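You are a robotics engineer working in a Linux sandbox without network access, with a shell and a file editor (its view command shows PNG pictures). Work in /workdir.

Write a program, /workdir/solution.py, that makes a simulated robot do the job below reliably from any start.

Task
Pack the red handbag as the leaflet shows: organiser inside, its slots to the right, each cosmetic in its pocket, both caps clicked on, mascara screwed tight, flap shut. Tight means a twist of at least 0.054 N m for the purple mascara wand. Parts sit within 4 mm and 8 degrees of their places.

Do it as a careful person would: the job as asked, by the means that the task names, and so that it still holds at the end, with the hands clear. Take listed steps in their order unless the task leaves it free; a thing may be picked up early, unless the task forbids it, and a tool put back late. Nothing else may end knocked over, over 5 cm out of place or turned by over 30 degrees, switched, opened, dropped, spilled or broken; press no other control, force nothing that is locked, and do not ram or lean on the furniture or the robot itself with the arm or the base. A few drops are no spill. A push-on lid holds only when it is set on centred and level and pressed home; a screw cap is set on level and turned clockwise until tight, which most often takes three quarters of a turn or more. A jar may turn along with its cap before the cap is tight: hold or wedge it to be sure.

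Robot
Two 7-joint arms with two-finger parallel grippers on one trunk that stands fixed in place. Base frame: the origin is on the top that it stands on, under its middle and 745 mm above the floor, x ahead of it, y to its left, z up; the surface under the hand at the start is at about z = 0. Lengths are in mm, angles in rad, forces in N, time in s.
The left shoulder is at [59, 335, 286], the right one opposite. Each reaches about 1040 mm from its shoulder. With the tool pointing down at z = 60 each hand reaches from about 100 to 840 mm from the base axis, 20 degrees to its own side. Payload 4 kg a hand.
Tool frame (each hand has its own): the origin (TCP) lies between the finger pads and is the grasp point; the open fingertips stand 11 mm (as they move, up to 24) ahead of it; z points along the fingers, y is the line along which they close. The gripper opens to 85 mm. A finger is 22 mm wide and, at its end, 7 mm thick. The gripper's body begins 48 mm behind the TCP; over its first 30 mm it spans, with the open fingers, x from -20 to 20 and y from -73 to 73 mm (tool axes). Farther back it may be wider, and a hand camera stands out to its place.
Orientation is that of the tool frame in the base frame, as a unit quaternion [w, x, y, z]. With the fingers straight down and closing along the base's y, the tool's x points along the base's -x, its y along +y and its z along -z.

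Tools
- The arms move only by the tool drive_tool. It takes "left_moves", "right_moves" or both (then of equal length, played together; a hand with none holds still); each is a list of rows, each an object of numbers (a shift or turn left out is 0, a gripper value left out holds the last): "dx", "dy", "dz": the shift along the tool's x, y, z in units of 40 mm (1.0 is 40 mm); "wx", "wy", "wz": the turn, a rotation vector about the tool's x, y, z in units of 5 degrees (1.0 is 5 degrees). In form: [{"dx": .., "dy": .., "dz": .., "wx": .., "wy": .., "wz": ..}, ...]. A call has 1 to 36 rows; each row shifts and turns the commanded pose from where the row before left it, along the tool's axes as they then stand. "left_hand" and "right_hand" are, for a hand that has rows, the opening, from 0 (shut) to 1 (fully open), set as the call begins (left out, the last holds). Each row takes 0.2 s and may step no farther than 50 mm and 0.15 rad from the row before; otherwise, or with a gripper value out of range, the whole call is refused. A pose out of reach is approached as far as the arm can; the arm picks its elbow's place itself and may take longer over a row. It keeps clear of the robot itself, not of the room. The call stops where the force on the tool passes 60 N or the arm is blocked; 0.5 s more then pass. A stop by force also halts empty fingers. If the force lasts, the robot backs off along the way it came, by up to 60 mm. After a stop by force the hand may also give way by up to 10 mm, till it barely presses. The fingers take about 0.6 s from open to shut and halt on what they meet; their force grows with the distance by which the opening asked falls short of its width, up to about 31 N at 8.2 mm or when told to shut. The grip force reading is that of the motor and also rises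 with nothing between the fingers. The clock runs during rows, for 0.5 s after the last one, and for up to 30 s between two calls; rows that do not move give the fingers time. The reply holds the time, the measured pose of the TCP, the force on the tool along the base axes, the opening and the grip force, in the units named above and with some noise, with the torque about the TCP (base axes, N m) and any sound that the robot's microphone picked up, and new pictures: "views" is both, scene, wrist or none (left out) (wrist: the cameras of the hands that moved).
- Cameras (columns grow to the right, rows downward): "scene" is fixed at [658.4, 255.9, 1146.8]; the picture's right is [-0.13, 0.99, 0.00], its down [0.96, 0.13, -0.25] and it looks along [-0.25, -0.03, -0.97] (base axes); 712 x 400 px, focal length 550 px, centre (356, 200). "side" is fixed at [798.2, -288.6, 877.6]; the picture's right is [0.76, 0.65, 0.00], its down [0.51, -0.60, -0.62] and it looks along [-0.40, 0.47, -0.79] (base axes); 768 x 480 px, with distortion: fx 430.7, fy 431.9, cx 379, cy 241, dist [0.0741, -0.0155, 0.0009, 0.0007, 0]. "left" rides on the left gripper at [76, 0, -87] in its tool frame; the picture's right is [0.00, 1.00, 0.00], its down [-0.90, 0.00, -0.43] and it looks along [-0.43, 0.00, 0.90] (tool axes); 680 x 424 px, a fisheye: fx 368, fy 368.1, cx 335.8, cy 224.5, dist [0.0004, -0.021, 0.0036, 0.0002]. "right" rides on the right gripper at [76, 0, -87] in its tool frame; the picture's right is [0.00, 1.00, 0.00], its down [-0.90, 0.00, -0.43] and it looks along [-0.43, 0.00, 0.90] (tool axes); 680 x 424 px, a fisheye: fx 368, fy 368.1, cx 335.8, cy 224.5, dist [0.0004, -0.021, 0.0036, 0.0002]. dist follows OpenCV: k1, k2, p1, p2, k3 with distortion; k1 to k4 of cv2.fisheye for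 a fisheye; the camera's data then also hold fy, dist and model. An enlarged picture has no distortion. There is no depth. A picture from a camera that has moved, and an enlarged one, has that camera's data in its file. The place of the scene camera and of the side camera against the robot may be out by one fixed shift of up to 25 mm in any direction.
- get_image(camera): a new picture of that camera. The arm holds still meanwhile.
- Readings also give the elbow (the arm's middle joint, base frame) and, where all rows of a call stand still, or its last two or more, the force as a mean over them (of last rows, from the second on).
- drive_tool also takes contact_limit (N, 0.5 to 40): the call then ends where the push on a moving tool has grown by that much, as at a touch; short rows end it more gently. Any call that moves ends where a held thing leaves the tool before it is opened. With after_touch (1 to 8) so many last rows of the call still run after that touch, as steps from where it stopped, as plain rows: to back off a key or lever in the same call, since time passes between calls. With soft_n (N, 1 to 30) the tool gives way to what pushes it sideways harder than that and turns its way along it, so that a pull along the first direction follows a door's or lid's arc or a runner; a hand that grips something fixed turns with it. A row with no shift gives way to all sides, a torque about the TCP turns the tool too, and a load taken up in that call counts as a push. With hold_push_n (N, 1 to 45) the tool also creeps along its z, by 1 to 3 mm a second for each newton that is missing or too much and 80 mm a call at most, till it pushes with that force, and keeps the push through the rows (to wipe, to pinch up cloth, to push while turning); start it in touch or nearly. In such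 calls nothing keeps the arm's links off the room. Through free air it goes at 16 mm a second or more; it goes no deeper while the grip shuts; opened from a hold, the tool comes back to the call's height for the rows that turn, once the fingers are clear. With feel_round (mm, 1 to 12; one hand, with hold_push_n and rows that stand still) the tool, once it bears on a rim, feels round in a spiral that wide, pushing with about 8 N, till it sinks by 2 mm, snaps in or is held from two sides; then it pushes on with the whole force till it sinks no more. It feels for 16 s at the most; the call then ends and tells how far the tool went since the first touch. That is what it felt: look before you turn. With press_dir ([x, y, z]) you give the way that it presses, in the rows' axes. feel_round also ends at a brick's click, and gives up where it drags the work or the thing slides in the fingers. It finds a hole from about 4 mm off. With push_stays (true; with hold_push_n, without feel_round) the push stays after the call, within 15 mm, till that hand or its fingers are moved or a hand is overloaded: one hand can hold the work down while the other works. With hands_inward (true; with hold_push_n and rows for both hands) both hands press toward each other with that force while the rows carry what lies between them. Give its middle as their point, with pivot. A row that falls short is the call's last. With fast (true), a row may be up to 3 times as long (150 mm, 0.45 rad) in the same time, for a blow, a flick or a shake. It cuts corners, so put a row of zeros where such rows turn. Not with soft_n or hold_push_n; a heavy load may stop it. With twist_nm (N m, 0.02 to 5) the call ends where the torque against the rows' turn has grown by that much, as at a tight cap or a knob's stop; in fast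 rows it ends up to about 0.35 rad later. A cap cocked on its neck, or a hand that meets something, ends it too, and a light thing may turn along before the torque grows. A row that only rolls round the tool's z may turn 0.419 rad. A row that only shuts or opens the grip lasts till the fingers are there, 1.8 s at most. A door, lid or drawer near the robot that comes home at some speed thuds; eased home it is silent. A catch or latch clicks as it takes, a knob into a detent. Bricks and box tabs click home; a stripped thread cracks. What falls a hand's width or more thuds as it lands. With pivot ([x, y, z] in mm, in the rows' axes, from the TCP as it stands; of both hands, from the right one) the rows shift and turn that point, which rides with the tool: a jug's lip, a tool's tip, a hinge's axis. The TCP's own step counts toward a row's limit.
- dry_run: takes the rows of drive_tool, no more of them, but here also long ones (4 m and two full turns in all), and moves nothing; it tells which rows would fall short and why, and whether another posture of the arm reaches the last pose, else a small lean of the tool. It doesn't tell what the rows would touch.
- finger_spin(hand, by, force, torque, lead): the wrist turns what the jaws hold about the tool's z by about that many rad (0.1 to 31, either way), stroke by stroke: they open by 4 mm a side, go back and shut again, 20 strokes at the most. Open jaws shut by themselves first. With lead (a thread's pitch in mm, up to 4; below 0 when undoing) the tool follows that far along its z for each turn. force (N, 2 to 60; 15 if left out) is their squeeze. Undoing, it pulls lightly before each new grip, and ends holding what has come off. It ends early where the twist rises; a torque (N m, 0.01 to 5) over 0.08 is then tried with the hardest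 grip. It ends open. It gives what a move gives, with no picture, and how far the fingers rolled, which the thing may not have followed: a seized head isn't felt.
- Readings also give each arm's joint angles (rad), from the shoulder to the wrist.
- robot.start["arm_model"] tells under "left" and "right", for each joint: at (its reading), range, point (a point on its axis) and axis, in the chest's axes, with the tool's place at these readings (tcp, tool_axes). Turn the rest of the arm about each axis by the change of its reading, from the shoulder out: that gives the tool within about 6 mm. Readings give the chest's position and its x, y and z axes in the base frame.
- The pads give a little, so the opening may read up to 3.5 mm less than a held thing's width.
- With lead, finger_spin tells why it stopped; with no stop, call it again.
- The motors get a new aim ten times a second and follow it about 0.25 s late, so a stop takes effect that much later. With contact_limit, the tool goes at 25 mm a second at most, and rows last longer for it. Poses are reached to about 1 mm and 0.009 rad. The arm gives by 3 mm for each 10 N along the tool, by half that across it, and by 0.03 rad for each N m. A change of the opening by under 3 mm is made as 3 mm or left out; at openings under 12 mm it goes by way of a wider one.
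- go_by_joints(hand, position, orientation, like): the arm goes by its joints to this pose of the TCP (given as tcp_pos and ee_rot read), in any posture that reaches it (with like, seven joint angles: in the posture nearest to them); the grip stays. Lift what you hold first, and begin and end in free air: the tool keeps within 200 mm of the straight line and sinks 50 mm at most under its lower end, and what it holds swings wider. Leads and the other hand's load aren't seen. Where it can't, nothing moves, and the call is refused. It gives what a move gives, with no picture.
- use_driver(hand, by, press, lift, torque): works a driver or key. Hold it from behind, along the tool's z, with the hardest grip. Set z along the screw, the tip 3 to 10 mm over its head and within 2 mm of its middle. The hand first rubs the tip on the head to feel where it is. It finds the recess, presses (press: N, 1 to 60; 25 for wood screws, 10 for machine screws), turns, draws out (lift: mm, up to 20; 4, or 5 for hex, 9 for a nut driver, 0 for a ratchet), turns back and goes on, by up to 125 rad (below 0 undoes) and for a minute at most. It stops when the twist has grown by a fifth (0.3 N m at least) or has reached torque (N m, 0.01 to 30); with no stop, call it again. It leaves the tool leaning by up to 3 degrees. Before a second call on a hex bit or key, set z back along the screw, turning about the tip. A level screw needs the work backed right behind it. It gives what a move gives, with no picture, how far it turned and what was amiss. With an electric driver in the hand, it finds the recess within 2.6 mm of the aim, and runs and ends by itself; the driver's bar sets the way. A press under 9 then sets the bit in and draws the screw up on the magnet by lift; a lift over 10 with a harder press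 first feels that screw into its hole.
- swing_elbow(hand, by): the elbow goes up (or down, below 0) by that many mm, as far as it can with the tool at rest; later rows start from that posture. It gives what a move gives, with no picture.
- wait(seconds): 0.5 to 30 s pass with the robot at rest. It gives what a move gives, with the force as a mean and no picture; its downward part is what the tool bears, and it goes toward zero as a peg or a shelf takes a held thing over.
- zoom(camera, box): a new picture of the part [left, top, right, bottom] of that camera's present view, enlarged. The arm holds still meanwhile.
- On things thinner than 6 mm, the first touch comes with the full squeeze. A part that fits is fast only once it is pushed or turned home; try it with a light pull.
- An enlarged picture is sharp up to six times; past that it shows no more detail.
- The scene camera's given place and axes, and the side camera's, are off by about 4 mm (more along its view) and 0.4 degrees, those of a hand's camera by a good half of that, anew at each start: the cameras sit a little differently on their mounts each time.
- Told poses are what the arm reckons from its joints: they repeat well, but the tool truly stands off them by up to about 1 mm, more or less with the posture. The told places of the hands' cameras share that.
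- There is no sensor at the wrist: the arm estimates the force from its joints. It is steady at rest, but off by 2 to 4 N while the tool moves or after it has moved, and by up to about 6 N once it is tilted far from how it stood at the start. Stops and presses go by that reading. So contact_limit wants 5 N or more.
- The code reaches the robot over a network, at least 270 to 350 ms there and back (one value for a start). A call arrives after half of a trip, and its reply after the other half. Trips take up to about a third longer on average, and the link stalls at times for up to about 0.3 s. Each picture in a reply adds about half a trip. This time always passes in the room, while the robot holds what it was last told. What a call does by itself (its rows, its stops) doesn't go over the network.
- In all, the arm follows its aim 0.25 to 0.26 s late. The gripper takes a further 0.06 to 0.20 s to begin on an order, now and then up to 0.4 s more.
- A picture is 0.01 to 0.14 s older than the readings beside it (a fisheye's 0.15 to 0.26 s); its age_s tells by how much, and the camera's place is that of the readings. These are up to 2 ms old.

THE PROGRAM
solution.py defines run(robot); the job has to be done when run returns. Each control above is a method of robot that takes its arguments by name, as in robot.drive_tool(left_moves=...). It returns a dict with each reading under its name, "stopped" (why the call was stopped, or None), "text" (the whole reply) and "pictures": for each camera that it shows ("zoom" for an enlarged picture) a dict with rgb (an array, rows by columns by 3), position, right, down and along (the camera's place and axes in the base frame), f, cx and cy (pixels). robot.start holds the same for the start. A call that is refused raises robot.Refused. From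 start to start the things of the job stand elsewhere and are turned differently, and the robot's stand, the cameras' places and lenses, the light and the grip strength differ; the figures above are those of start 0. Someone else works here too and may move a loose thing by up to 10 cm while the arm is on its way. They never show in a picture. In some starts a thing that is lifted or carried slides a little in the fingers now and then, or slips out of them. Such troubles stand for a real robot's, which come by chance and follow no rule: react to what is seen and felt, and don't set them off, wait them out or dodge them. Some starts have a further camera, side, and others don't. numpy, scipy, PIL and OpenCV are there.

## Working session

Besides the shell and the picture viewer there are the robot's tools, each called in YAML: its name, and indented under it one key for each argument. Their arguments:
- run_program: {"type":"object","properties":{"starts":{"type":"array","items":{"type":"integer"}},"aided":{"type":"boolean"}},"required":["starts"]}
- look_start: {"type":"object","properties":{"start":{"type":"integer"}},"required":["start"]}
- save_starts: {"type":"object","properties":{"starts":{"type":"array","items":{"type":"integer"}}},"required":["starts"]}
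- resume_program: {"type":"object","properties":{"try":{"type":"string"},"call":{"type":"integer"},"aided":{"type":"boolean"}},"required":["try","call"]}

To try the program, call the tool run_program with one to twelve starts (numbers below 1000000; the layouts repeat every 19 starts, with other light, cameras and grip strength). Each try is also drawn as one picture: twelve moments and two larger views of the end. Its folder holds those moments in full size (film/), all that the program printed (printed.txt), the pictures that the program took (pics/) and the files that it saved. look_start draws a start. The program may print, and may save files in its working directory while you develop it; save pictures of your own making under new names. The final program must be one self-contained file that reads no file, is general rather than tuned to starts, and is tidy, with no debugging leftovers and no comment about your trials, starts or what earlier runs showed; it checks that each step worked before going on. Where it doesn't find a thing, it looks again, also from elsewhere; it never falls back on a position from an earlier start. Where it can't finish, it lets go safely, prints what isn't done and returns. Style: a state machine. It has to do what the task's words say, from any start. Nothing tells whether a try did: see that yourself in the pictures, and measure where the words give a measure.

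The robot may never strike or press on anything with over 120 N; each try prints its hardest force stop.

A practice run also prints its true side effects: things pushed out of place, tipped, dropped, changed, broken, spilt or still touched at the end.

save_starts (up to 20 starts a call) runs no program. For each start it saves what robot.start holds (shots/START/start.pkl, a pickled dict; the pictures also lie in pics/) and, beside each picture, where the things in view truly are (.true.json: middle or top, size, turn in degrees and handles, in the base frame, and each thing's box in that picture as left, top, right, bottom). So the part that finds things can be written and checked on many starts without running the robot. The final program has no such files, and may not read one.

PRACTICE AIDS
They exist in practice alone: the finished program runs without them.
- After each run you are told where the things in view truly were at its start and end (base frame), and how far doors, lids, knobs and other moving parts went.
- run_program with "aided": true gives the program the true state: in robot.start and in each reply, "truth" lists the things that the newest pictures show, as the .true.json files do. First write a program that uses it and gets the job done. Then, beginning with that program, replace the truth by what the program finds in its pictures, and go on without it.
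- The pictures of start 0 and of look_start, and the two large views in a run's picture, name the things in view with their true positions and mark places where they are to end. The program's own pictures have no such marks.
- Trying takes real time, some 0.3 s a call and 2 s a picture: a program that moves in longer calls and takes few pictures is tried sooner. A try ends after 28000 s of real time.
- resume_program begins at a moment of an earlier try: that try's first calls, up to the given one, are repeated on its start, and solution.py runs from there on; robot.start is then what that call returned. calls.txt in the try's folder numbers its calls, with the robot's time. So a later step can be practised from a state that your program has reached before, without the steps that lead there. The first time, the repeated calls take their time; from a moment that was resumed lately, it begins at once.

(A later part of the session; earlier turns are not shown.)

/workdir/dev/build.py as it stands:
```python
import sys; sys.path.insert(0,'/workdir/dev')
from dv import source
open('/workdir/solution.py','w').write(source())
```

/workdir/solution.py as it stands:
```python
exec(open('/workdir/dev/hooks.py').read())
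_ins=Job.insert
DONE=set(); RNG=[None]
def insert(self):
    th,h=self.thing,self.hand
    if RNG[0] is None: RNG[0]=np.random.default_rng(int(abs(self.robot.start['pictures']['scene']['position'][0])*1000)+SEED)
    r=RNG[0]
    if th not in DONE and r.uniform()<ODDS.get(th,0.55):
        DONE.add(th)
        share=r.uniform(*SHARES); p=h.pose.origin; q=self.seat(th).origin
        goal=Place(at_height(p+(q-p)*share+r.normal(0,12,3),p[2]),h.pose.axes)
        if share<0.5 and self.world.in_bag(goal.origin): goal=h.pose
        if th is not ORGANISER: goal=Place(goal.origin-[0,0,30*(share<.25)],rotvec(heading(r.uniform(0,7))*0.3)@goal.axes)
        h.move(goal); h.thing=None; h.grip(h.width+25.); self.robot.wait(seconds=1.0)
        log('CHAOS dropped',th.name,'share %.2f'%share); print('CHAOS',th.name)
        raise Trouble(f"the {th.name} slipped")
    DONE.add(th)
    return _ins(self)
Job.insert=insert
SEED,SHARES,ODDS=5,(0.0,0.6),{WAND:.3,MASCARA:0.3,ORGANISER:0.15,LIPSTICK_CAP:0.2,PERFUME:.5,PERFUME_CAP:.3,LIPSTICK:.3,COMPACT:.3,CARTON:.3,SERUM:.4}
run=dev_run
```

```bash
cd /workdir && python3 dev/build.py && wc solution.py && python3 -m py_compile solution.py && sed -n 1,520p solution.py
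```

```text
  2036  12266 107549 solution.py
"""Packs the handbag as its leaflet shows. Lengths are in mm, angles in rad, forces in N."""
from contextlib import suppress
from enum import Enum
from functools import cached_property, lru_cache
from itertools import product

import cv2
import numpy as np
from scipy.optimize import least_squares
from scipy.spatial.transform import Rotation

UP = np.array([0.0, 0.0, 1.0])
QUARTER = np.pi / 2


class Trouble(Exception):
    """A step did not work; the state machine decides whether to try it again."""


class Refusal(Trouble):
    """The robot refused a call, so nothing has moved."""


# ---------------------------------------------------------------- geometry

def rotvec(v):
    return cv2.Rodrigues(np.asarray(v, float))[0]


def unrot(matrix):
    return Rotation.from_matrix(matrix).as_rotvec()


def about_z(angle):
    c, s = np.cos(angle), np.sin(angle)
    return np.array([[c, -s, 0.0], [s, c, 0.0], [0.0, 0.0, 1.0]])


def wrap(angle):
    return (angle + np.pi) % (2 * np.pi) - np.pi


def unit(v):
    v = np.asarray(v, float)
    return v / (np.linalg.norm(v, axis=-1, keepdims=True) + 1e-12)


def at_height(p, z):
    return np.array([p[0], p[1], z], float)


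def heading(angle):
    return np.array([np.cos(angle), np.sin(angle), 0.0])


def bearing(v):
    return float(np.arctan2(v[1], v[0]))


def apart(p, q):
    return float(np.hypot(p[0] - q[0], p[1] - q[1]))


class Place:
    """Where a thing or a hand is: its origin and its axes."""

    def __init__(self, origin, axes=np.eye(3)):
        self.origin, self.axes = np.array(origin, float), np.array(axes, float)

    @classmethod
    def level(cls, p, yaw):
        return cls(p, about_z(yaw))

    @classmethod
    def hand(cls, p, psi, lean=0.0):
        """Fingers down, camera on the side psi; a positive lean swings the fingertips toward the camera."""
        return cls(p, about_z(psi) @ np.diag([1.0, -1.0, -1.0]) @ rotvec([0.0, lean, 0.0]))

    @property
    def yaw(self):
        return bearing(self.axes[:, 0])

    @property
    def psi(self):
        return bearing([-self.axes[1, 1], self.axes[0, 1]])

    @property
    def axis(self):
        return self.axes[:, 2]

    def out(self, q):
        return np.asarray(q, float) @ self.axes.T + self.origin

    def within(self, p):
        return (np.asarray(p, float) - self.origin) @ self.axes

    def shifted(self, by):
        return Place(self.origin + by, self.axes)

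    def raised_to(self, z):
        return Place(at_height(self.origin, z), self.axes)

    def backed(self, by):
        return Place(self.origin - by * self.axis, self.axes)

    def nudged(self, change):
        """Shifted, and turned about its origin, by amounts along its own axes."""
        return Place(self.out(change[:3]), self.axes @ rotvec(change[3:]))

    def __matmul__(self, inner):
        return Place(self.out(inner.origin), self.axes @ inner.axes)

    def inverse(self):
        return Place(self.within(np.zeros(3)), self.axes.T)


def between(corners, step=45.0):
    """Poses, a row apart, along the straight lines from the first of the corners through the others."""
    poses = []
    for start, goal in zip(corners, corners[1:]):
        way = start.inverse() @ goal
        turn = unrot(way.axes)
        count = int(np.ceil(max(np.linalg.norm(way.origin) / step, np.linalg.norm(turn) / min(0.145, 0.012 * step + 0.02), 1)))
        poses += [start.nudged(np.r_[way.origin, turn] * (k + 1) / count) for k in range(count)]
    return poses


def tip_reach(opening):
    """How far the fingertips stand ahead of the TCP at this opening."""
    return float(np.interp(opening, [0, 20, 40, 60, 85], [24.2, 23.8, 22.0, 18.6, 11.0]))


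# ---------------------------------------------------------------- arms

# The room behind the robot is not seen. So far behind its shoulder a joint may rest, may pass, and may ever come.
LEEWAY, LEEWAY_PASSING, LEEWAY_UTMOST = 110.0, 140.0, 170.0
# How the mast in the robot's middle leans back, and how far the arm has to stay from it.
MAST_LEAN, MAST_BERTH = 0.1, 95.0


class Arm:
    """One arm, moved to poses in the base frame."""

    def __init__(self, robot, side):
        self.robot, self.side = robot, side
        self.reading, self.sounds = robot.start, []
        model = robot.start["arm_model"][side]
        chest = np.array(robot.start["chest position"], float)
        self.zero = np.array(model["at"])
        self.limits = np.array(model["range"])
        self.points = np.array(model["point"]) + chest
        self.axes = unit(model["axis"])
        self.tool = Place(np.array(model["tcp"]) + chest, np.array(model["tool_axes"]).T)
        self.shoulder, self.front = self.points[1], heading(0.0)
        self.upper, self.fore, self.palm = np.linalg.norm(np.diff([*self.points[1::2], self.tool.origin], axis=0), axis=1)
        self.sign = 1.0 if side == "right" else -1.0

    def read(self, name):
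        return self.reading[f"{self.side}_{name}"]

    @property
    def pose(self):
        w, x, y, z = self.read("ee_rot")
        return Place(self.read("tcp_pos"), Rotation.from_quat([x, y, z, w]).as_matrix())

    @property
    def opening(self):
        return self.read("opening")

    @property
    def lift(self):
        """The upward force on the tool."""
        return self.read("contact_force")[2]

    def heard(self, *sounds):
        """Whether one of these was heard since the sounds were last cleared."""
        return any(sound in line for sound in sounds for line in self.sounds)

    def ask(self, name, **arguments):
        try:
            reply = getattr(self.robot, name)(**arguments)
        except self.robot.Refused as refusal:
            raise Refusal(f"{name} was refused: {refusal}") from refusal
        self.sounds += [line for line in reply["text"].splitlines() if "heard" in line]
        return reply

    def call(self, name, **arguments):
        self.reading = self.ask(name, **arguments)

    def forward(self, joints):
        """The tool's place, and the joints' points and axes, at these joint angles."""
        turn, shift, points, axes = np.eye(3), np.zeros(3), [], []
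        for point, axis, angle in zip(self.points, self.axes, joints - self.zero):
            points.append(turn @ point + shift)
            axes.append(turn @ axis)
            turn = turn @ rotvec(axis * angle)
            shift = points[-1] - turn @ point
        return Place(shift, turn) @ self.tool, np.array(points), np.array(axes)

    def slopes(self, joints, pose):
        """How the tool shifts and turns with each joint, and the shift and turn by which it misses the pose."""
        tool, points, axes = self.forward(joints)
        shifts = np.cross(axes, tool.origin - points)
        return np.r_[shifts.T, axes.T], np.r_[tool.origin - pose.origin, unrot(tool.axes @ pose.axes.T)]

    def radial(self, p):
        return bearing(p - self.shoulder)

    def twist(self, pose):
        """The wrist's roll at this pose: zero with the camera facing away from the shoulder."""
        return wrap(pose.psi - self.radial(pose.origin))

    def posture(self, pose, roll=None):
        """Joint angles with the elbow up for this pose, the last near roll if given, and by how much they miss it."""
        low, high = self.limits[:, 0] + 0.1, self.limits[:, 1] - 0.1
        radial = self.radial(pose.backed(self.palm).origin)
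        roll = self.sign * wrap(pose.psi - radial) if roll is None else roll
        seed = np.clip([self.sign * radial, 0.5, 0, 1.7, 0, 0.9, roll], low + 1e-3, high - 1e-3)
        scale, weights = np.repeat([1.0, 300.0], 3), np.array([0.1, 0.1, 1.0, 0.1, 0.2, 0.1, 0.05])
        fit = least_squares(lambda joints: np.r_[scale * self.slopes(joints, pose)[1], weights * (joints - seed)], seed,
                            lambda joints: np.r_[scale[:, None] * self.slopes(joints, pose)[0], np.diag(weights)],
                            bounds=(low, high), max_nfev=30)
        return fit.x, float(np.linalg.norm(fit.fun[:6]))

    def raised_elbow(self, pose):
        """Where the elbow is when it is as high as this pose lets it be."""
        line = pose.backed(self.palm).origin - self.shoulder
        span, way = np.linalg.norm(line), unit(line)
        along = min(self.upper, (span**2 + self.upper**2 - self.fore**2) / (2 * span))
        return self.shoulder + along * way + np.sqrt(self.upper**2 - along**2) * unit(UP - way[2] * way)

    def behind(self, *points):
        return float(((self.shoulder - np.array(points)) @ self.front).max())

    def may_reach(self, pose):
        wrist = pose.backed(self.palm).origin
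        if abs(self.twist(pose)) > 2.7 or not 275 < np.linalg.norm(wrist - self.shoulder) < self.upper + self.fore - 4:
            return False
        elbow = self.raised_elbow(pose)
        x, y, z = np.linspace([self.shoulder, elbow, wrist], [elbow, wrist, pose.origin], 8).T
        return self.behind(elbow, wrist, pose.origin) < LEEWAY and np.hypot(x + MAST_LEAN * z, y).min() > MAST_BERTH

    def reaches(self, *poses):
        return all(map(self.may_reach, poses)) and all(self.posture(pose)[1] < 1.0 for pose in poses)

    def jump(self, pose):
        """Go by the joints, through free air, into the elbow-up posture."""
        x, y, z, w = Rotation.from_matrix(pose.axes).as_quat()
        self.call("go_by_joints", hand=self.side, position=pose.origin.tolist(), orientation=[w, x, y, z],
                  like=self.posture(pose)[0].tolist())

    def foresee(self, poses):
        """On the way through the poses: whether the elbow swings too far back, and whether the arm is strained at all."""
        joints, back, cramped = np.array(self.read("joint angles")), -np.inf, False
        scale = np.repeat([0.001, 1.0], 3)
        for pose in poses:
            for _ in range(3):
                slopes, miss = self.slopes(joints, pose)
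                slopes = scale[:, None] * slopes
                joints = joints - slopes.T @ np.linalg.solve(slopes @ slopes.T + 1e-4 * np.eye(6), scale * miss)
            elbow = self.forward(joints)[1][3]
            if self.behind(elbow) > self.behind(self.read("elbow")) + 5.0:
                back = max(back, self.behind(elbow))
            cramped |= elbow[2] < self.shoulder[2] or (np.abs(joints) > self.limits[:, 1] + 0.02)[3:].any()
        return back > LEEWAY_UTMOST, back > LEEWAY_PASSING or cramped

    def sag(self):
        """How far the elbow is from where it is highest."""
        return float(np.linalg.norm(self.raised_elbow(self.pose) - self.read("elbow")))

    def raise_elbow(self, slack=40.0):
        if self.sag() > slack:
            self.call("swing_elbow", hand=self.side, by=300.0)

    def prepare(self, poses):
        """Raise the elbow if the way through the poses calls for it; gives what is then foreseen."""
        if not self.foresee(poses)[1]:
            return False, False
        self.raise_elbow()
        return self.foresee(poses)

    def swing(self, start, goal):
        """Poses between these two, through which the joints move evenly."""
        first, last = self.posture(start, self.read("joint angles")[6])[0], self.posture(goal)[0]
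        count = int(np.ceil(np.abs(last - first).max() / 0.27))
        return [self.forward(joints)[0] for joints in np.linspace(first, last, count + 1)[1:-1]]

    def drive(self, rows, opening=None, **options):
        """Play rows of (shift, turn) in the tool's axes; tell whether none was stopped."""
        moves = [dict(zip(("dx", "dy", "dz", "wx", "wy", "wz"), (np.array(row) / ([40] * 3 + [np.radians(5)] * 3)).tolist()))
                 for row in rows]
        if opening is not None:
            options[f"{self.side}_hand"] = float(np.clip(opening / 85.0, 0.0, 1.0))
        for first in range(0, len(moves), 36):
            self.call("drive_tool", **{f"{self.side}_moves": moves[first:first + 36]}, **options)
            if self.reading["stopped"]:
                return False
        return True

    def follow(self, poses, rest=1, **options):
        """Pass through these poses, a row each, and stand still for some more rows; tell whether the last was reached."""
        if self.prepare(poses)[0]:
            raise Trouble(f"the {self.side} elbow has no room")
        steps = [a.inverse() @ b for a, b in zip([self.pose] + poses, poses)]
        rows = [np.r_[step.origin, unrot(step.axes)] for step in steps] + [np.zeros(6)] * rest
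        return self.drive(rows, **options) and self.off(poses[-1]) < 8.0

    def go(self, *goals, step=45.0, **options):
        """The same along straight lines through the goals, with a row of rest at each corner."""
        corners = [self.pose] + [goal for goal in goals for _ in range(2)]
        return self.follow(between(corners[:-1], step), **options)

    def off(self, goal):
        """How far the hand is from the goal, counting 100 mm for each rad."""
        miss = goal.inverse() @ self.pose
        return float(np.linalg.norm(np.r_[miss.origin, 100 * unrot(miss.axes)]))

    def grip(self, opening):
        """Set the jaws and give the opening they came to."""
        self.drive([np.zeros(6)], opening)
        return self.opening


# ---------------------------------------------------------------- pictures

CAMERA_AXES = ("right", "down", "along")
MIXED = np.array([[0.3, 0.3, 0.3], [1.0, -1.0, 0.0], [0.5, 0.5, -1.0]])
# Against the grey of the board: hue and how far it may stray (degrees), range of saturation, range of value.
COLOURS = {"red": (350, 18, 0.28, 1.0, 0.06, 1.3), "pink": (343, 16, 0.16, 0.42, 0.55, 3.0),
           "gold": (44, 11.5, 0.32, 1.0, 0.25, 3.0), "orange": (26.5, 9, 0.42, 1.0, 0.3, 3.0),
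           "beige": (22, 11, 0.14, 0.38, 0.3, 3.0), "teal": (178, 22, 0.22, 1.0, 0.15, 3.0),
           "purple": (266, 20, 0.2, 1.0, 0.1, 3.0), "black": (0, 180, 0.0, 0.25, 0.0, 0.56)}
LOOKALIKES = {"pink": "red", "black": "red", "red": "pink", "orange": "gold", "gold": "orange"}
# By how much each colour exceeds its surroundings in red, green and blue.
SENSES = {"gold": [0.5, 0.3, -0.8], "red": [0.9, -0.7, -0.2], "purple": [0.2, -0.8, 0.6], "teal": [-0.9, 0.5, 0.4],
          "orange": [0.8, 0.0, -0.8], "pink": [0.8, -0.8, 0.0], "black": [-0.33, -0.33, -0.33]}


class Camera:
    """What is learnt about a camera: its shift and turn away from where it is told to be, and its grey."""

    def __init__(self, picture):
        self.picture, self.mount = picture, np.zeros(6)
        self.grey, self.balanced = np.median(picture["rgb"].reshape(-1, 3), 0), False


class View:
    """A picture with its camera and with what stood in front of that, as pairs of a thing and its place."""

    def __init__(self, picture, camera, screens=()):
        self.picture, self.camera, self.screens = picture, camera, list(screens)
        self.rgb = cv2.GaussianBlur(picture["rgb"].astype(np.float32), (0, 0), 0.7)
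        self.height, self.width = self.rgb.shape[:2]
        self.told_axes = np.array([picture[k] for k in CAMERA_AXES], float)
        self.told_at = np.array(picture["position"], float)
        self.focal = np.array([picture["f"], picture.get("fy", picture["f"])], float)
        self.centre = np.array([picture["cx"], picture["cy"]], float) - 0.5

    def frame(self, mount=None):
        mount = self.camera.mount if mount is None else mount
        return rotvec(mount[3:]) @ self.told_axes, self.told_at + self.told_axes.T @ mount[:3]

    @property
    def eye(self):
        return self.frame()[1]

    def project(self, points, mount=None):
        axes, eye = self.frame(mount)
        q = (np.asarray(points, float) - eye) @ axes.T
        model, k = self.picture.get("model"), self.picture.get("dist")
        if model == "fisheye":
            r = np.hypot(q[..., 0], q[..., 1]) + 1e-9
            a = np.minimum(np.arctan2(r, q[..., 2]), 1.5)
            flat = q[..., :2] * (a * (1 + k[0] * a**2 + k[1] * a**4 + k[2] * a**6 + k[3] * a**8) / r)[..., None]
        else:
            flat = q[..., :2] / np.maximum(q[..., 2:], 1.0)
            if model == "radial":
                r2 = np.minimum((flat**2).sum(-1, keepdims=True), 2.0)
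                flat = flat * (1 + k[0] * r2 + k[1] * r2**2)
        return flat * self.focal + self.centre

    def rays(self, pixels):
        flat = (np.asarray(pixels, float) - self.centre) / self.focal
        model, k = self.picture.get("model"), self.picture.get("dist")
        seen = np.linalg.norm(flat, axis=-1, keepdims=True) + 1e-9
        a = seen
        for _ in range(8 * bool(model)):
            a = seen / (1 + k[0] * a**2 + k[1] * a**4 + (k[2] * a**6 + k[3] * a**8) * (model == "fisheye"))
        side, ahead = (np.sin(a), np.cos(a)) if model == "fisheye" else (a, np.ones_like(a))
        return unit(np.concatenate([flat / seen * side, ahead], -1) @ self.frame()[0])

    def on_level(self, pixels, z):
        rays, eye = self.rays(pixels), self.eye
        return eye + rays * (z - eye[2]) / np.minimum(rays[..., 2:], -1e-3)

    def shows(self, pixels, margin=3):
        return ((pixels >= margin) & (pixels <= [self.width - 1 - margin, self.height - 1 - margin])).all(-1)

    def sample(self, image, pixels):
        flat = pixels.reshape(len(pixels), -1, 2).astype(np.float32)
        found = cv2.remap(image, flat[..., 0], flat[..., 1], cv2.INTER_LINEAR, borderMode=cv2.BORDER_REPLICATE)
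        return found.reshape(pixels.shape[:-1] + image.shape[2:])

    def coloured(self, colour, pixels=None):
        """Which of these pixels, or of all, have this colour."""
        rgb = self.rgb if pixels is None else self.sample(self.rgb, pixels[:, None])
        hue, saturation, value = cv2.split(cv2.cvtColor((rgb / self.camera.grey).astype(np.float32), cv2.COLOR_RGB2HSV))
        middle, stray, pale, strong, dark, bright = COLOURS[colour]
        mask = (np.abs((hue - middle + 180) % 360 - 180) <= stray) & (pale <= saturation) & (saturation <= strong)
        mask &= (dark <= value) & (value <= bright)
        return mask if pixels is None else mask[:, 0]

    def edges(self, points, tangents, outward, reach, colour):
        """Search across each model edge, reach mm either way, for the best step from outside to this colour.

        With no colour, any step will do.
        Gives the pixels found, the normals, mm per pixel and the height of each step.
        """
        pixels = self.project(points)
        along = unit(self.project(points + 0.2 * tangents) - pixels)
        normals = np.stack([along[:, 1], -along[:, 0]], 1)
        normals *= np.where(((self.project(points + 0.2 * outward) - pixels) * normals).sum(1) < 0, -1, 1)[:, None]
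        scale = np.maximum((points - self.eye) @ self.told_axes[2], 20.0) / self.focal[0]
        half = int(np.clip(np.ceil(reach / np.median(scale)), 2, 70))
        offsets = np.arange(-half - 2, half + 3)
        grid = pixels[:, None] + offsets[None, :, None] * normals[:, None]
        profile = sum(self.sample(self.rgb, grid + k * along[:, None]) for k in (-3, -1.5, 0, 1.5, 3)) / 5
        step = (profile[:, 1:-3] - profile[:, 3:-1]) * 0.7 + (profile[:, :-4] - profile[:, 4:]) * 0.3
        score = np.linalg.norm(step @ MIXED.T, axis=2) if colour is None else step @ SENSES[colour]
        peaks = np.zeros_like(score)
        inner = score[:, 1:-1]
        peaks[:, 1:-1] = inner * ((inner >= score[:, :-2]) & (inner >= score[:, 2:]))
        best = np.clip((peaks * (1 - 0.5 * (offsets[2:-2] / half) ** 2)).argmax(1), 1, score.shape[1] - 2)
        index = np.arange(len(points))
        before, top, after = (score[index, best + k] for k in (-1, 0, 1))
        fine = np.clip(0.5 * (before - after) / np.minimum(before - 2 * top + after, -1e-3), -0.5, 0.5)
        found = pixels + (best - half + fine)[:, None] * normals
        return found, normals, scale, peaks[index, best] * self.shows(found) * self.shows(pixels)


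def fit_edges(views, outline, guess, spread, reaches=(4.0, 2.0, 1.0, 0.6), mount_spread=None):
    """Fit a model's parameters to the edges in the views, and on request the camera's mount with them.

    outline(parameters, view, hide) gives groups of (points, tangents, outward, colour, visible).
    Gives the parameters and the share of the visible outline that lies on an edge.
    """
    guess, spread = np.array(guess, float), np.array(spread, float)
    count, mount = len(guess), views[0].camera.mount
    if mount_spread is not None:
        guess, spread = np.r_[guess, mount], np.r_[spread, mount_spread]
    now, share = np.zeros(len(guess)), 0.0
    for reach in reaches:
        values = guess + now * spread
        found, total = [], 0
        for view in views:
            for number, (points, tangents, outward, colour, visible) in enumerate(outline(values[:count], view, True)):
                keep = np.flatnonzero(visible & view.shows(view.project(points)))
                if len(keep):
                    pixels, normals, scale, height = view.edges(points[keep], tangents[keep], outward[keep], reach, colour)
                    good = height > 2.5
                    weight = np.clip(height / 10.0, 0.3, 1.0)
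                    found.append((view, number, keep[good], pixels[good], normals[good], scale[good], weight[good]))
                    total += len(keep)
        if sum(len(f[2]) for f in found) < 8:
            return values[:count], 0.0
        weights = np.concatenate([f[6] for f in found])
        pixel_size = np.concatenate([f[5] for f in found])

        def misses(x):
            values = guess + x * spread
            trial = values[count:] if mount_spread is not None else None
            groups = {id(view): outline(values[:count], view, False) for view in views}
            return np.concatenate([((view.project(groups[id(view)][number][0][keep], trial) - pixels) * normals).sum(1)
                                   * scale for view, number, keep, pixels, normals, scale, _ in found])

        miss = misses(now)
        slopes = np.stack([(misses(now + 0.01 * e) - miss) / 0.01 for e in np.eye(len(now))], 1)
        change, width = np.zeros(len(now)), np.maximum(0.25 * reach, 0.5 * pixel_size)
        for _ in range(12):
            w = weights / (1 + ((miss + slopes @ change) / width) ** 2) ** 2 / (3.0 * width) ** 2
            change = -np.linalg.solve(slopes.T @ (slopes * w[:, None]) + np.eye(len(now)), slopes.T @ (w * miss) + now)
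        now = now + change
        share = float((np.abs(miss + slopes @ change) < np.maximum(0.35, 0.8 * pixel_size)).sum() / total)
        if mount_spread is not None:
            mount[:] = (guess + now * spread)[count:]
    return (guess + now * spread)[:count], share


def ring(centre, radius, count=36, axes=np.eye(3)):
    """Points, tangents and outward directions of a circle about the third of the axes."""
    a = np.arange(count) * 2 * np.pi / count
    outward = np.cos(a)[:, None] * axes[:, 0] + np.sin(a)[:, None] * axes[:, 1]
    return np.asarray(centre) + radius * outward, np.cross(axes[:, 2], outward), outward


def oblong(centre, half_x, half_y, corner=0.0, counts=(10, 10)):
    """The same for a level rectangle with rounded corners."""
    parts = []
    for k in range(4):
        out, tangent = heading(k * np.pi / 2), heading((k + 1) * np.pi / 2)
        depth, half = (half_x, half_y) if k % 2 == 0 else (half_y, half_x)
        s = (np.arange(counts[k % 2]) + 0.5) / counts[k % 2] * 2 - 1
        points = depth * out + s[:, None] * (half - max(corner, 1.0)) * tangent
        parts.append((points, np.tile(tangent, (len(s), 1)), np.tile(out, (len(s), 1))))
        if corner > 3:
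            arc = np.array([heading((k + a) * np.pi / 2) for a in (0.15, 0.38, 0.62, 0.85)])
            parts.append(((depth - corner) * out + (half - corner) * tangent + corner * arc, np.cross(UP, arc), arc))
    points, tangents, outward = (np.concatenate(p) for p in zip(*parts))
    return points + centre, tangents, outward


def joined(curves):
    return tuple(np.concatenate(p) for p in zip(*curves))


# ---------------------------------------------------------------- the things of the job
# The bag's frame has x toward its front and y toward the right end of the leaflet's drawings.

BOARD_TOP, RIM, BAG_FLOOR = 22.0, 137.0, 28.0
HINGE, FLAP_OPEN, FLAP_LONG, FLAP_LIP = np.array([-46.0, 0.0, 140.0]), np.radians(172.0), 98.8, 66.0
```

```bash
cd /workdir && sed -n 520,1030p solution.py
```

```text
HINGE, FLAP_OPEN, FLAP_LONG, FLAP_LIP = np.array([-46.0, 0.0, 140.0]), np.radians(172.0), 98.8, 66.0
DECK, POCKET_FLOOR, PLAY = 35.0, 7.0, 0.4
FACES = np.array([heading(k * np.pi / 8) for k in range(8)] + [UP])


class Solid:
    """A box with rounded upright edges, which is a cylinder when they are fully round."""

    def __init__(self, half, low, high, corner=0.0, colour=None, at=(0.0, 0.0), frame=Place(np.zeros(3))):
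        self.half, self.corner, self.colour = np.array([*half, (high - low) / 2]), corner, colour
        self.place = frame @ Place([*at, (low + high) / 2])
        self.reach = np.abs(FACES) @ (self.half - [corner, corner, 0]) + corner * (FACES[:, 2] == 0)

    def distance(self, q):
        q = np.abs(self.place.within(q)) - self.half + [self.corner, self.corner, 0]
        x, y, height = q[..., 0], q[..., 1], q[..., 2]
        side = np.hypot(np.maximum(x, 0), np.maximum(y, 0)) + np.minimum(np.maximum(x, y), 0) - self.corner
        return np.hypot(np.maximum(side, 0), np.maximum(height, 0)) + np.minimum(np.maximum(side, height), 0)

    def crossing(self, eye, rays):
        """How far along each ray it enters and leaves; infinitely far where it misses."""
        start, speed = FACES @ self.place.within(eye), rays @ (self.place.axes @ FACES.T) + 1e-12
        span = self.reach / np.abs(speed)
        enters, leaves = (-start / speed - span).max(-1), (-start / speed + span).min(-1)
        return np.where((enters < leaves) & (leaves > 0), enters, np.inf), leaves

    def skin(self, spacing):
        counts = np.maximum(2, 2 * (self.half[1::-1] - self.corner) / spacing).astype(int)
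        round_ = self.corner >= self.half[:2].max()
        border = (ring([0, 0, 0], self.corner, max(12, int(5 * self.corner / spacing))) if round_
                  else oblong([0, 0, 0], *self.half[:2], self.corner, counts))[0]
        levels = np.linspace(-self.half[2], self.half[2], 2 + int(2 * self.half[2] / spacing))
        ends = [0.5 * border[::2] + z * UP for z in levels[[0, -1]]]
        return self.place.out(np.concatenate([border + z * UP for z in levels] + ends))


def disc(radius, low, high, colour=None, at=(0.0, 0.0)):
    return Solid((radius, radius), low, high, radius, colour, at)


class Thing:
    """Something made of solids, described in its own frame with z up and its foot at the origin.

    One that can be packed has holds: where the fingertips go, the hand's turn against it and the width between the pads.
    The first is the one for packing. A tube has a hollow: the height and radius of its mouth.
    """

    holds, hollow = (), None

    def __init__(self, name, colour, solids):
        self.name, self.colour, self.solids = name, colour, solids
        corners = np.concatenate([s.place.out(s.half * (np.indices((2, 2, 2)).reshape(3, -1).T * 2 - 1)) for s in solids])
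        self.corners, self.length, self.half = corners, corners[:, 2].max(), np.abs(corners[:, :2]).max(0)
        self.middle = (corners.max(0) + corners.min(0)) / 2
        self.body = max(solids, key=lambda solid: solid.half.prod())
        self.radius = float(np.linalg.norm(corners - self.middle, axis=1).max())

    def distance(self, q):
        return np.min([solid.distance(q) for solid in self.solids], 0)

    def entries(self, eye, rays):
        return np.array([solid.crossing(eye, rays)[0] for solid in self.solids])

    @cached_property
    def skin(self):
        return np.concatenate([solid.skin(float(np.clip(solid.half.min() / 2, 4, 12))) for solid in self.solids])


class Turned(Thing):
    """A round thing, as sections (from, to, radius at from, radius at to, colour) along its axis."""

    def __init__(self, name, colour, sections, grip, turn, hollow=None):
        super().__init__(name, colour, [disc((r0 + r1) / 2, z0, z1, tint) for z0, z1, r0, r1, tint in sections])
        self.sections, self.hollow = sections, hollow
        self.holds = [(grip * UP, turn, 2 * max(min(r0, r1) for _, z1, r0, r1, _ in sections if z1 > grip))]

    def outline(self, eye):
        """The contour as seen from eye, as groups of (points, tangents, outward, colour, visible)."""
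        groups, away, toward = [], max(np.hypot(eye[0], eye[1]), self.half[0] + 0.5), bearing(eye)
        for k, (z0, z1, r0, r1, colour) in enumerate(self.sections):
            share = np.linspace(0, 1, max(2, int((z1 - z0) / 2.5)) + 2)[1:-1, None]
            curves, visible = [], []
            for side in (-1, 1):
                out = heading(toward + side * np.arccos(r0 / away))
                points = (z0 + share * (z1 - z0)) * UP + r0 * out
                curves.append((points, np.tile(UP, (len(share), 1)), np.tile(out, (len(share), 1))))
                visible.append(np.full(len(share), r0 == r1 and away > r0 + 3))
            below = self.sections[k - 1][3] if k else 0.0
            above = self.sections[k + 1][2] if k + 1 < len(self.sections) else 0.0
            for z, r, face, step in ((z0, r0, -1.0, r0 - below), (z1, r1, 1.0, r1 - above)):
                if step > 1.0:
                    points, tangents, out = ring([0, 0, z - 0.3 * face], r - 0.2, 32)
                    curves.append((points, tangents, out + face * UP))
                    visible.append(((eye - points) * out).sum(1) * (eye[2] - z) * face < 0)
            groups.append((*joined(curves), colour, np.concatenate(visible)))
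        return groups


class Slab(Thing):
    """A flat box with rounded edges that stands on its side, long along its x."""

    def __init__(self, name, colour, half, length, rounding=0.0, holds=()):
        super().__init__(name, colour, [Solid(half, 0.0, length, rounding, colour)])
        self.rounding, self.holds = rounding, holds

    def outline(self, eye):
        core, curves, visible = self.solids[0].half - self.rounding, [], []
        for k in range(3):
            along, first, second = np.roll(np.eye(3), -k, 0)
            s = np.linspace(-1, 1, int(np.clip(core[k] / 1.5, 4, 60)))[:, None] * (core[k] - 1.0)
            for a in (first, -first):
                for b in (second, -second):
                    centre = self.middle + (a + b) * core
                    out = unit(np.cross(along, eye - centre))
                    out *= np.sign(out @ (a + b))
                    points = centre + self.rounding * out + s * along
                    curves.append((points, np.tile(along, (len(s), 1)), np.tile(out, (len(s), 1))))
                    visible.append(np.full(len(s), min(out @ a, out @ b) > 0))
        return [(*joined(curves), self.colour, np.concatenate(visible))]


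LIPSTICK = Turned("lipstick", "gold", [(0, 34, 9.5, 9.5, "gold"), (34, 56.5, 6.9, 6.9, "gold"), (56.5, 65, 5.7, 5.7, "red"),
                                       (65, 71, 5.7, 2.0, "red")], 43.0, QUARTER)
MASCARA = Turned("mascara", "purple", [(0, 62, 8.0, 8.0, "purple")], 46.0, QUARTER, hollow=(62.0, 3.5))
PERFUME = Turned("perfume", "teal", [(0, 60, 11.5, 11.5, "teal"), (60, 72, 7.6, 7.6, None), (72, 79, 6.2, 6.2, None),
                                     (79, 80, 6.2, 5.4, None)], 44.0, -QUARTER)
SERUM = Turned("serum", "orange", [(0, 50, 14.0, 14.0, "orange"), (50, 55, 13.0, 9.0, "orange"), (55, 69, 9.5, 9.5, None),
                                   (69, 93, 6.0, 6.0, None)], 57.0, QUARTER)
LIPSTICK_CAP = Turned("lipstick cap", "gold", [(0, 42, 9.5, 9.5, "gold")], 28.0, QUARTER, hollow=(0.0, 7.0))
PERFUME_CAP = Turned("perfume cap", "teal", [(0, 26, 11.5, 11.5, "teal")], 10.0, -QUARTER, hollow=(0.0, 7.5))
WAND = Turned("mascara wand", "purple", [(0, 18, 2.6, 2.6, "black"), (18, 48, 1.6, 1.6, "black"), (48, 83, 8.0, 8.0, "purple")],
              69.0, -QUARTER)
CARTON = Slab("highlighter carton", "pink", (23.0, 8.0), 72.0, 0.5, [((0, 0, 54), 0.0, 16.0), ((0, 0, 54), QUARTER, 46.0)])
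COMPACT = Slab("blusher compact", "black", (22.0, 6.0), 60.0, 3.8, [((0, -5, 47), -QUARTER, 44.0), ((0, 0, 42), 0.0, 12.0)])
BOARD = Slab("work board", None, (160.0, 380.0), BOARD_TOP)
STAND = Thing("wand stand", None, [disc(22.0, 0.0, 5.0), disc(7.0, 5.0, 54.0)])
# The room that is left to the leaflet, which leans on its stand behind the board; in the board's frame.
LEAFLET = Thing("leaflet", None, [Solid((25.0, 250.0), 0.0, 67.0 * k, at=(-165.0 - 50.0 * k, 350.0)) for k in (1, 2, 3, 4)])

POCKETS = {LIPSTICK: -96.0, MASCARA: -64.0, PERFUME: -31.0, SERUM: 33.0, CARTON: 69.0, COMPACT: 101.0}
SEATS = {PERFUME_CAP: (PERFUME, 60.0), LIPSTICK_CAP: (LIPSTICK, 34.0), WAND: (MASCARA, 14.0)}
# The board's own places for the things, in its frame.
RESTS = {LIPSTICK: (25, -330, 10), MASCARA: (25, -260, 10), PERFUME: (25, -190, 10), LIPSTICK_CAP: (105, -330, 10),
         WAND: (105, -260, 28), PERFUME_CAP: (105, -190, 22), SERUM: (70, 200, 22), CARTON: (-40, 220, 10),
         COMPACT: (-40, 300, 10), STAND: (105, -260, 22)}


class Organiser(Thing):
    holds = [((0, 0, 72), 0.0, 8.0), ((0, 0, 76), QUARTER, 38.0)] + [((0, y, 12), QUARTER, 66.0) for y in (-45, 45, -85, 85)]

    def __init__(self):
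        super().__init__("organiser", "beige", [Solid((33.0, 116.0), 0.0, DECK, 16.5, "beige"),
                                                Solid((19.0, 4.0), DECK, 100.0, colour="beige")])
        self.border = oblong([0, 0, DECK], 33.0, 116.0, 16.5, (30, 12))
        self.mouths = joined([oblong([0, y, DECK], *(thing.half + 0.5), counts=(5, 12)) if isinstance(thing, Slab)
                              else ring([0, y, DECK], thing.half[0] + PLAY) for thing, y in POCKETS.items()])

    def outline(self, eye):
        facing_away = ((self.border[0] - eye) * self.border[2]).sum(1) > 0
        return [(*self.mouths, "black", np.ones(len(self.mouths[0]), bool)), (*self.border, None, facing_away)]


class Bag(Thing):
    """The hollow bag, with its flap turned open by this angle."""

    def __init__(self, flap):
        hinge = Place(HINGE, rotvec([0, -flap, 0]))
        super().__init__("handbag", "red", [Solid((44.8, 123.6), BOARD_TOP, RIM, 28.0, "red"),
                                            Solid((FLAP_LONG / 2, 127.0), -2.5, 2.5, 0.0, "red", (FLAP_LONG / 2, 0), hinge),
                                            Solid((2.5, 127.0), -FLAP_LIP, 0.0, 0.0, "red", (FLAP_LONG - 2.5, 0), hinge)])
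        self.inside = Solid((41.8, 120.6), BAG_FLOOR, 2000.0, 25.0)
        self.rim = oblong([0, 0, RIM - 0.7], 44.8, 123.6, 28.0, (36, 16))

    def distance(self, q):
        shell = np.maximum(self.solids[0].distance(q), -self.inside.distance(q))
        return np.min([shell] + [solid.distance(q) for solid in self.solids[1:]], 0)

    def entries(self, eye, rays):
        found, (enters, leaves) = super().entries(eye, rays), self.inside.crossing(eye, rays)
        found[0] = np.where((enters <= found[0]) & (found[0] < leaves), leaves, found[0])
        return found

    def outline(self, eye):
        points, _, outward = self.rim
        return [(*self.rim, "red", (((points - eye) * outward).sum(1) > 0) & (points[:, 0] > -30))]


@lru_cache(maxsize=None)
def hand_shape(opening, with_wrist=True):
    """The fingers, and the gripper's body, camera and wrist behind them, in the tool's frame."""
    tip, half, solids = tip_reach(opening), opening / 2, []
    for side in (-1, 1):
        for wide, inner, outer, near, far in ((11, half, half + 7, 0, 6.5), (11, half, half + 13.3, 6.5, 40),
                                              (14, half, half + 32, 40, 52), (16, half / 2, half + 44, 52, 72)):
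            solids.append(Solid((wide, (outer - inner) / 2), tip - far, tip - near, colour="robot",
                                at=(0, side * (inner + outer) / 2)))
    if with_wrist:
        solids += [Solid((21, 67 + opening / 12), -90, -47), disc(43, -170, -84), disc(51, -360, -166),
                   Solid((17, 24), -134, -78, at=(-45, 0)), Solid((25, 26), -124, -75, at=(81, 0)),
                   Solid((27, 50), -179, -120, at=(63, 0))]
    return Thing("hand", None, solids)


ORGANISER, BAG, SHUT_BAG = Organiser(), Bag(FLAP_OPEN), Bag(0.0)


# ---------------------------------------------------------------- what is known of the table

FLAT, ON_SIDE, ABOUT_TURN = rotvec([QUARTER, 0, 0]), rotvec([0, QUARTER, 0]), Place.level(np.zeros(3), np.pi)


def upright(place):
    return bool(place.axis[2] > 0.9)


def lying(place):
    return bool(abs(place.axis[2]) < 0.5)


def postures(thing):
    """The axes that the thing can have when it rests on a level top, in a list for each side that it can rest on."""
    turns = [about_z(angle) for angle in np.radians(np.arange(0, 360, 20))]
    if isinstance(thing, Turned):
        return [[np.eye(3)], [turn @ FLAT for turn in turns]]
    if isinstance(thing, Slab):
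        return [[turn @ tilt for turn in turns[:9]] for tilt in (np.eye(3), FLAT, ON_SIDE)]
    return [turns]


def unexplained(colour, theirs):
    """Where a colour that is seen can't be that of the known things there, which have these colours."""
    return (theirs != colour) & (theirs != "robot") & (theirs != LOOKALIKES.get(colour, colour))


class Patch:
    """The part of a view round a point, as a grid of rays, against which places of a thing are tried."""

    def __init__(self, world, view, thing, centre, radius):
        self.thing, self.eye = thing, view.eye
        sight = unit(centre - self.eye)
        across = unit(np.cross(sight, view.told_axes[1]))
        steps = np.linspace(-radius, radius, int(np.clip(radius, 44, 64)))
        points = centre + (steps[:, None, None] * across + steps[None, :, None] * np.cross(sight, across)).reshape(-1, 3)
        pixels = view.project(points)
        self.rays, self.cell = unit(points - self.eye), (steps[1] - steps[0]) ** 2
        self.colours = sorted({solid.colour for solid in thing.solids} & {thing.colour, "red"})
        self.depth, theirs = world.depth(self.eye, self.rays, [thing], view.screens)
        shown = view.shows(pixels, 1) & (sight @ view.told_axes[2] > 0.3)
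        self.depth[~shown] = 0.0
        self.seen = np.array([view.coloured(colour, pixels) & shown for colour in self.colours])
        self.unexplained = self.seen & np.array([unexplained(colour, theirs) for colour in self.colours])
        self.blobs = cv2.connectedComponents(self.unexplained.any(0).reshape(len(steps), -1).astype(np.uint8))[1].ravel()

    def compare(self, place):
        """The rays that should show the thing's colours if it were there, and those that do in the blobs that it meets."""
        entries = self.thing.entries(place.within(self.eye), self.rays @ place.axes)
        front = entries.min(0) < self.depth
        tints = np.array([str(solid.colour) for solid in self.thing.solids])[entries.argmin(0)]
        met = np.isin(self.blobs, self.blobs[front]) if self.blobs[front].any() else True
        return np.array([front & (tints == colour) for colour in self.colours]), self.seen & front | self.unexplained & met

    def overlap(self, place):
        """The areas, in square mm, where picture and model agree and where either has the colours."""
        expected, seen = self.compare(place)
        return np.array([(expected & seen).sum(), (expected | seen).sum() * expected.any()]) * self.cell

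    def aligned(self, place, limit):
        """The place, shifted on the level by at most limit so that its colour is centred on what is seen."""
        expected, seen = (rays[self.colours.index(self.thing.colour)] for rays in self.compare(place))
        if not expected.any() or not seen.any():
            return place
        here, there = self.rays[expected].mean(0), self.rays[seen].mean(0)
        shift = (place.out(self.thing.middle)[2] - self.eye[2]) * (there / there[2] - here / here[2])
        return place.shifted(shift * min(1.0, limit / (np.linalg.norm(shift) + 1e-9)))


class World:
    """The places of the things that have been found."""

    def __init__(self, shoulders):
        posts = [disc(55.0, 0.0, 70.0, "robot"), disc(35.0, 0.0, 900.0, "robot")]
        for x, y, z in shoulders:
            posts += [disc(54.0, 0.0, z, "robot", (x, y)), disc(68.0, z - 70.0, z + 400.0, "robot", (x, y))]
        self.trunk = Thing("robot", None, posts)
        self.places = {self.trunk: Place(np.zeros(3))}

    def others(self, without):
        return [(thing, place) for thing, place in self.places.items() if thing not in without]

    def inside_board(self, p):
        """How far the point lies within the board's edge."""
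        return float((BOARD.half - np.abs(self.places[BOARD].within(p)[:2])).min()) if BOARD in self.places else -100.0

    def in_bag(self, p):
        return BAG in self.places and bool(BAG.inside.distance(at_height(self.places[BAG].within(p), RIM)) < 0)

    def supports(self, thing, p, slack):
        """The heights of the tops that the thing may rest on within slack of this point."""
        if isinstance(thing, Bag):
            return [0.0]
        inside = self.inside_board(p)
        heights = [BOARD_TOP] * int(inside > -slack) + [0.0] * int(inside < slack)
        if self.in_bag(p):
            lined = thing is not ORGANISER and ORGANISER in self.places and self.in_bag(self.places[ORGANISER].origin)
            heights.append(BAG_FLOOR + DECK * lined)
        return heights

    @staticmethod
    def resting(thing, axes, p, height):
        """The place of the thing with these axes, on a top of this height, with its middle over p."""
        low = 0.0 if isinstance(thing, Bag) else (thing.corners @ axes.T)[:, 2].min()
        return Place(at_height(p - axes @ thing.middle, height - low), axes)

    def clearances(self, points, without, enough):
        """The least distance of the points from each thing, if that is less than enough."""
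        for thing, place in self.others(without):
            q = place.within(points)
            near = (np.abs(q - thing.middle) < np.abs(thing.corners - thing.middle).max(0) + max(enough, 0.0)).all(1)
            yield float(thing.distance(q[near]).min(initial=enough)) if near.any() else enough

    def room(self, points, corners, without=(), enough=30.0):
        """The least of these, the table counted in, for points that ride along straight lines through the corners."""
        for pose in [*corners[:1], *between(corners, 14.0)]:
            moved = pose.out(points)
            enough = min(moved[:, 2].min(), *self.clearances(moved, without, enough))
            if enough < 0.0:
                break
        return enough

    def depth(self, eye, rays, without=(), screens=()):
        """How far along each ray the nearest thing is, and its colour."""
        nearest, colours = np.full(len(rays), np.inf), np.full(len(rays), None)
        for thing, place in [*self.others(without), *screens]:
            line = place.out(thing.middle) - eye
            near = np.flatnonzero(line @ line - (rays @ line) ** 2 < thing.radius**2)
            if len(near):
                entries = thing.entries(place.within(eye), rays[near] @ place.axes)
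                closer = entries.min(0) < nearest[near]
                nearest[near[closer]] = entries.min(0)[closer]
                colours[near[closer]] = np.array([solid.colour for solid in thing.solids], object)[entries.argmin(0)[closer]]
        return nearest, colours

    def visible(self, eye, points, without=(), screens=()):
        return self.depth(eye, unit(points - eye), without, screens)[0] > np.linalg.norm(points - eye, axis=1) - 1.5

    def balance(self, view):
        """Learn the camera's grey from the board, once that is in view."""
        if BOARD in self.places and not view.camera.balanced:
            points = self.places[BOARD].out(np.mgrid[-150:151:10, -370:371:10, BOARD_TOP:BOARD_TOP + 1].reshape(3, -1).T)
            pixels = view.project(points)
            keep = view.shows(pixels) & self.visible(view.eye, points, (), view.screens)
            if keep.sum() > 100:
                view.camera.grey = np.median(view.sample(view.rgb, pixels[keep, None])[:, 0], 0)
                view.camera.balanced = True

    def outline(self, thing, place, view, hide):
        """The thing's contour in the base frame; with hide, less what it or anything else hides."""
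        groups, eye = [], place.within(view.eye)
        for points, tangents, outward, colour, visible in thing.outline(eye):
            if hide and visible.any():
                beside = points + 0.8 * outward
                own = thing.entries(eye, unit(beside - eye)).min(0) > np.linalg.norm(beside - eye, axis=1) - 1.5
                both_sides = place.out(np.concatenate([beside, points - 2.0 * outward]))
                visible = visible & own & self.visible(view.eye, both_sides, [thing], view.screens).reshape(2, -1).all(0)
            groups.append((place.out(points), tangents @ place.axes.T, outward @ place.axes.T, colour, visible))
        return groups

    def fit(self, views, thing, guess, frame, spread, reaches=(4.0, 2.0, 1.0, 0.6), mount_spread=None):
        """Refine a place by the edges; spread is how far it may shift along and turn about the frame's axes.

        Gives the place and the share of its outline that was found.
        """
        free, inner = np.flatnonzero(spread), frame.inverse() @ guess

        def moved(values):
            change = np.zeros(6)
            change[free] = values
            return frame.nudged(change) @ inner

        values, share = fit_edges(views, lambda v, view, hide: self.outline(thing, moved(v), view, hide),
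                                  np.zeros(len(free)), np.array(spread, float)[free], reaches, mount_spread)
        return moved(values), share

    def refit(self, views, thing, guess, reaches=(4.0, 2.0, 1.0, 0.6), mount_spread=None):
        """The same for a thing that rests on a level top."""
        turn = 0.0 if isinstance(thing, Turned) and not lying(guess) else reaches[0] / thing.radius
        spread = [reaches[0], reaches[0], 0, 0, 0, turn]
        return self.fit(views, thing, guess, Place(guess.out(thing.middle)), spread, reaches, mount_spread)

    def hollowness(self, view, thing, place):
        """By what share the middle of the end that faces the camera is darker than its rim, and which end that is."""
        end = thing.length * (place.within(view.eye)[2] > thing.middle[2])
        bore, outer = thing.hollow[1], thing.half[0]
        rim, middle = (np.concatenate([ring([0, 0, end], radius, 24)[0] for radius in radii])
                       for radii in ([(bore + outer) / 2], [0.25 * bore, 0.5 * bore, 0.7 * bore]))
        levels = []
        for points in (place.out(rim), place.out(middle)):
            pixels = view.project(points)
            keep = view.shows(pixels) & self.visible(view.eye, points, [thing], view.screens)
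            if keep.mean() < 0.4:
                return None, end
            levels.append(np.median(view.sample(view.rgb, pixels[keep, None]).sum(-1)))
        return 1.0 - levels[1] / levels[0], end

    def evidence(self, view, thing, place):
        """How many points of the thing's outline are found in the view, less a part of those that are not."""
        place, share = self.refit([view], thing, place)
        groups = self.outline(thing, place, view, True)
        return (share - 0.3) * sum((visible & view.shows(view.project(points))).sum() for points, *_, visible in groups)

    def oriented(self, views, thing, place):
        """The thing's place, turned end for end if its pockets, its opening or its neck are seen at the other end."""
        if thing is ORGANISER:
            return max((place, place @ ABOUT_TURN),
                       key=lambda way: sum(self.refit([view], thing, way, (8.0, 4.0, 2.5, 1.2))[1] for view in views))
        if not (thing.hollow or isinstance(thing, Turned) and lying(place)):
            return place
        other, vote = place @ Place(2 * thing.body.place.origin, rotvec([0, np.pi, 0])), 0.0
        if not self.fits_in(thing, other):
            return place
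        for view in views:
            if thing.hollow:
                darker, end = self.hollowness(view, thing, self.refit([view], thing, place)[0])
                vote += 0.0 if darker is None else (darker - 0.15) * (1 if end == thing.hollow[0] else -1)
            else:
                vote += self.evidence(view, thing, place) - self.evidence(view, thing, other)
        return other if vote < 0 else place

    def fits_in(self, thing, place):
        """Whether the thing can be there without reaching far into the board or the bag."""
        return all(other.distance(self.places[other].within(place.out(thing.skin))).min() > -5.0
                   for other in (BOARD, BAG) if other in self.places and thing is not BAG)

    def patches(self, views, thing, place, margin=22.0):
        return [Patch(self, view, thing, place.out(thing.middle), thing.radius + margin) for view in views]

    @staticmethod
    def agreement(patches, place, slack=3.0):
        """How well the colours bear this place out, from 0 to 1; each view may be off by slack."""
        shared, either = sum(patch.overlap(patch.aligned(place, slack)) for patch in patches)
        return shared / max(either, 1.0) * min(1.0, shared / 120.0)

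    def borne_out(self, views, thing, place, slack=3.0):
        return self.agreement(self.patches(views, thing, place), place, slack)

    def centred(self, view, thing, place):
        """The place, shifted by a little onto the thing's colour."""
        return self.patches([view], thing, place)[0].aligned(place, 12.0)

    def blobs(self, view, thing):
        """The points, at the height of the thing's middle, of patches of its colour that nothing known explains."""
        mask = cv2.morphologyEx(view.coloured(thing.colour).astype(np.uint8), cv2.MORPH_CLOSE, np.ones((3, 3)))
        count, labels, stats, _ = cv2.connectedComponentsWithStats(mask)
        found = []
        for k in np.flatnonzero(stats[1:, 4] >= 12) + 1:
            pixels = np.argwhere(labels == k)[::1 + stats[k, 4] // 400, ::-1].astype(float)
            new = unexplained(thing.colour, self.depth(view.eye, view.rays(pixels), [thing], view.screens)[1])
            if new.mean() > 0.3:
                point = view.on_level(pixels[new].mean(0), thing.middle[2])
                area = stats[k, 4] * new.mean() * (np.linalg.norm(point - view.eye) / view.focal[0]) ** 2
                if 0.04 < area / thing.radius**2 < 8.0 and 50 < np.linalg.norm(point[:2]) < 950 and point[0] > -50:
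                    found.append((area, point))
        return [point for _, point in sorted(found, key=lambda blob: -blob[0])[:4]]

    def candidates(self, view, thing, point):
        """The likeliest places of the thing for the blob at this point."""
        patch, trials = Patch(self, view, thing, point, thing.radius + 30.0), []

        def trial(axes, p, height):
            place = self.resting(thing, axes, p, height)
            for _ in range(2):
                place = patch.aligned(place, 60.0)
            return self.agreement([patch], place, 0.0), height, place

        for height, turns in product(self.supports(thing, point, 40.0), postures(thing)):
            found = sorted((trial(axes, point, height) for axes in turns), key=lambda t: -t[0])
            trials += [entry for entry in found[:2 if isinstance(thing, Slab) else 3] if entry[0] > 0.25]
        for best in trials:
            for angle in (0.12, 0.06, 0.03) * (lying(best[2]) or not isinstance(thing, Turned)):
                _, height, place = best
                turned = [trial(about_z(a) @ place.axes, place.out(thing.middle), height) for a in (-angle, angle)]
                best = max([best] + turned, key=lambda t: t[0])
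            if best[1] in self.supports(thing, best[2].out(thing.middle), 4.0) and self.fits_in(thing, best[2]):
                yield best[2]
                if thing is ORGANISER:
                    yield best[2] @ ABOUT_TURN

    def search(self, views, thing, likely=(), newest=2):
        """The place that best explains the views, and how well it does.

        The likely places are tried, and all that fit a patch of the thing's colour in the newest views.
        """
        best = (None, 0.0)
        for view in views[-newest:]:
            guesses = [(place, None) for point in self.blobs(view, thing) for place in self.candidates(view, thing, point)]
            guesses += [(guess, place) for place in likely for guess in (place, self.centred(view, thing, place))]
            slack = 3.5 if view.camera.mount.any() else 10.0
            for place, home in guesses:
                place, share = self.refit([view], thing, place, (4.0 + thing.radius / 30, 2.5, 1.2))
                bonus = 0.08 - 0.04 * max(0.0, apart(place.origin, home.origin) - slack) if home else 0.0
                remote = max(0.0, -self.inside_board(place.origin) - 150.0) / 800.0
                score = 0.75 * self.borne_out(views, thing, place) + 0.25 * share + bonus - remote
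                best = max(best, (place, score), key=lambda entry: entry[1])
        return best


# ---------------------------------------------------------------- hands

PARKS = {"left": Place.hand([285, 600, 400], 0.8), "right": Place.hand([300, -420, 380], -0.3)}
CRUISE, BERTH, WIDE, TOUCH = 150.0, 25.0, 85.0, 6.0
```

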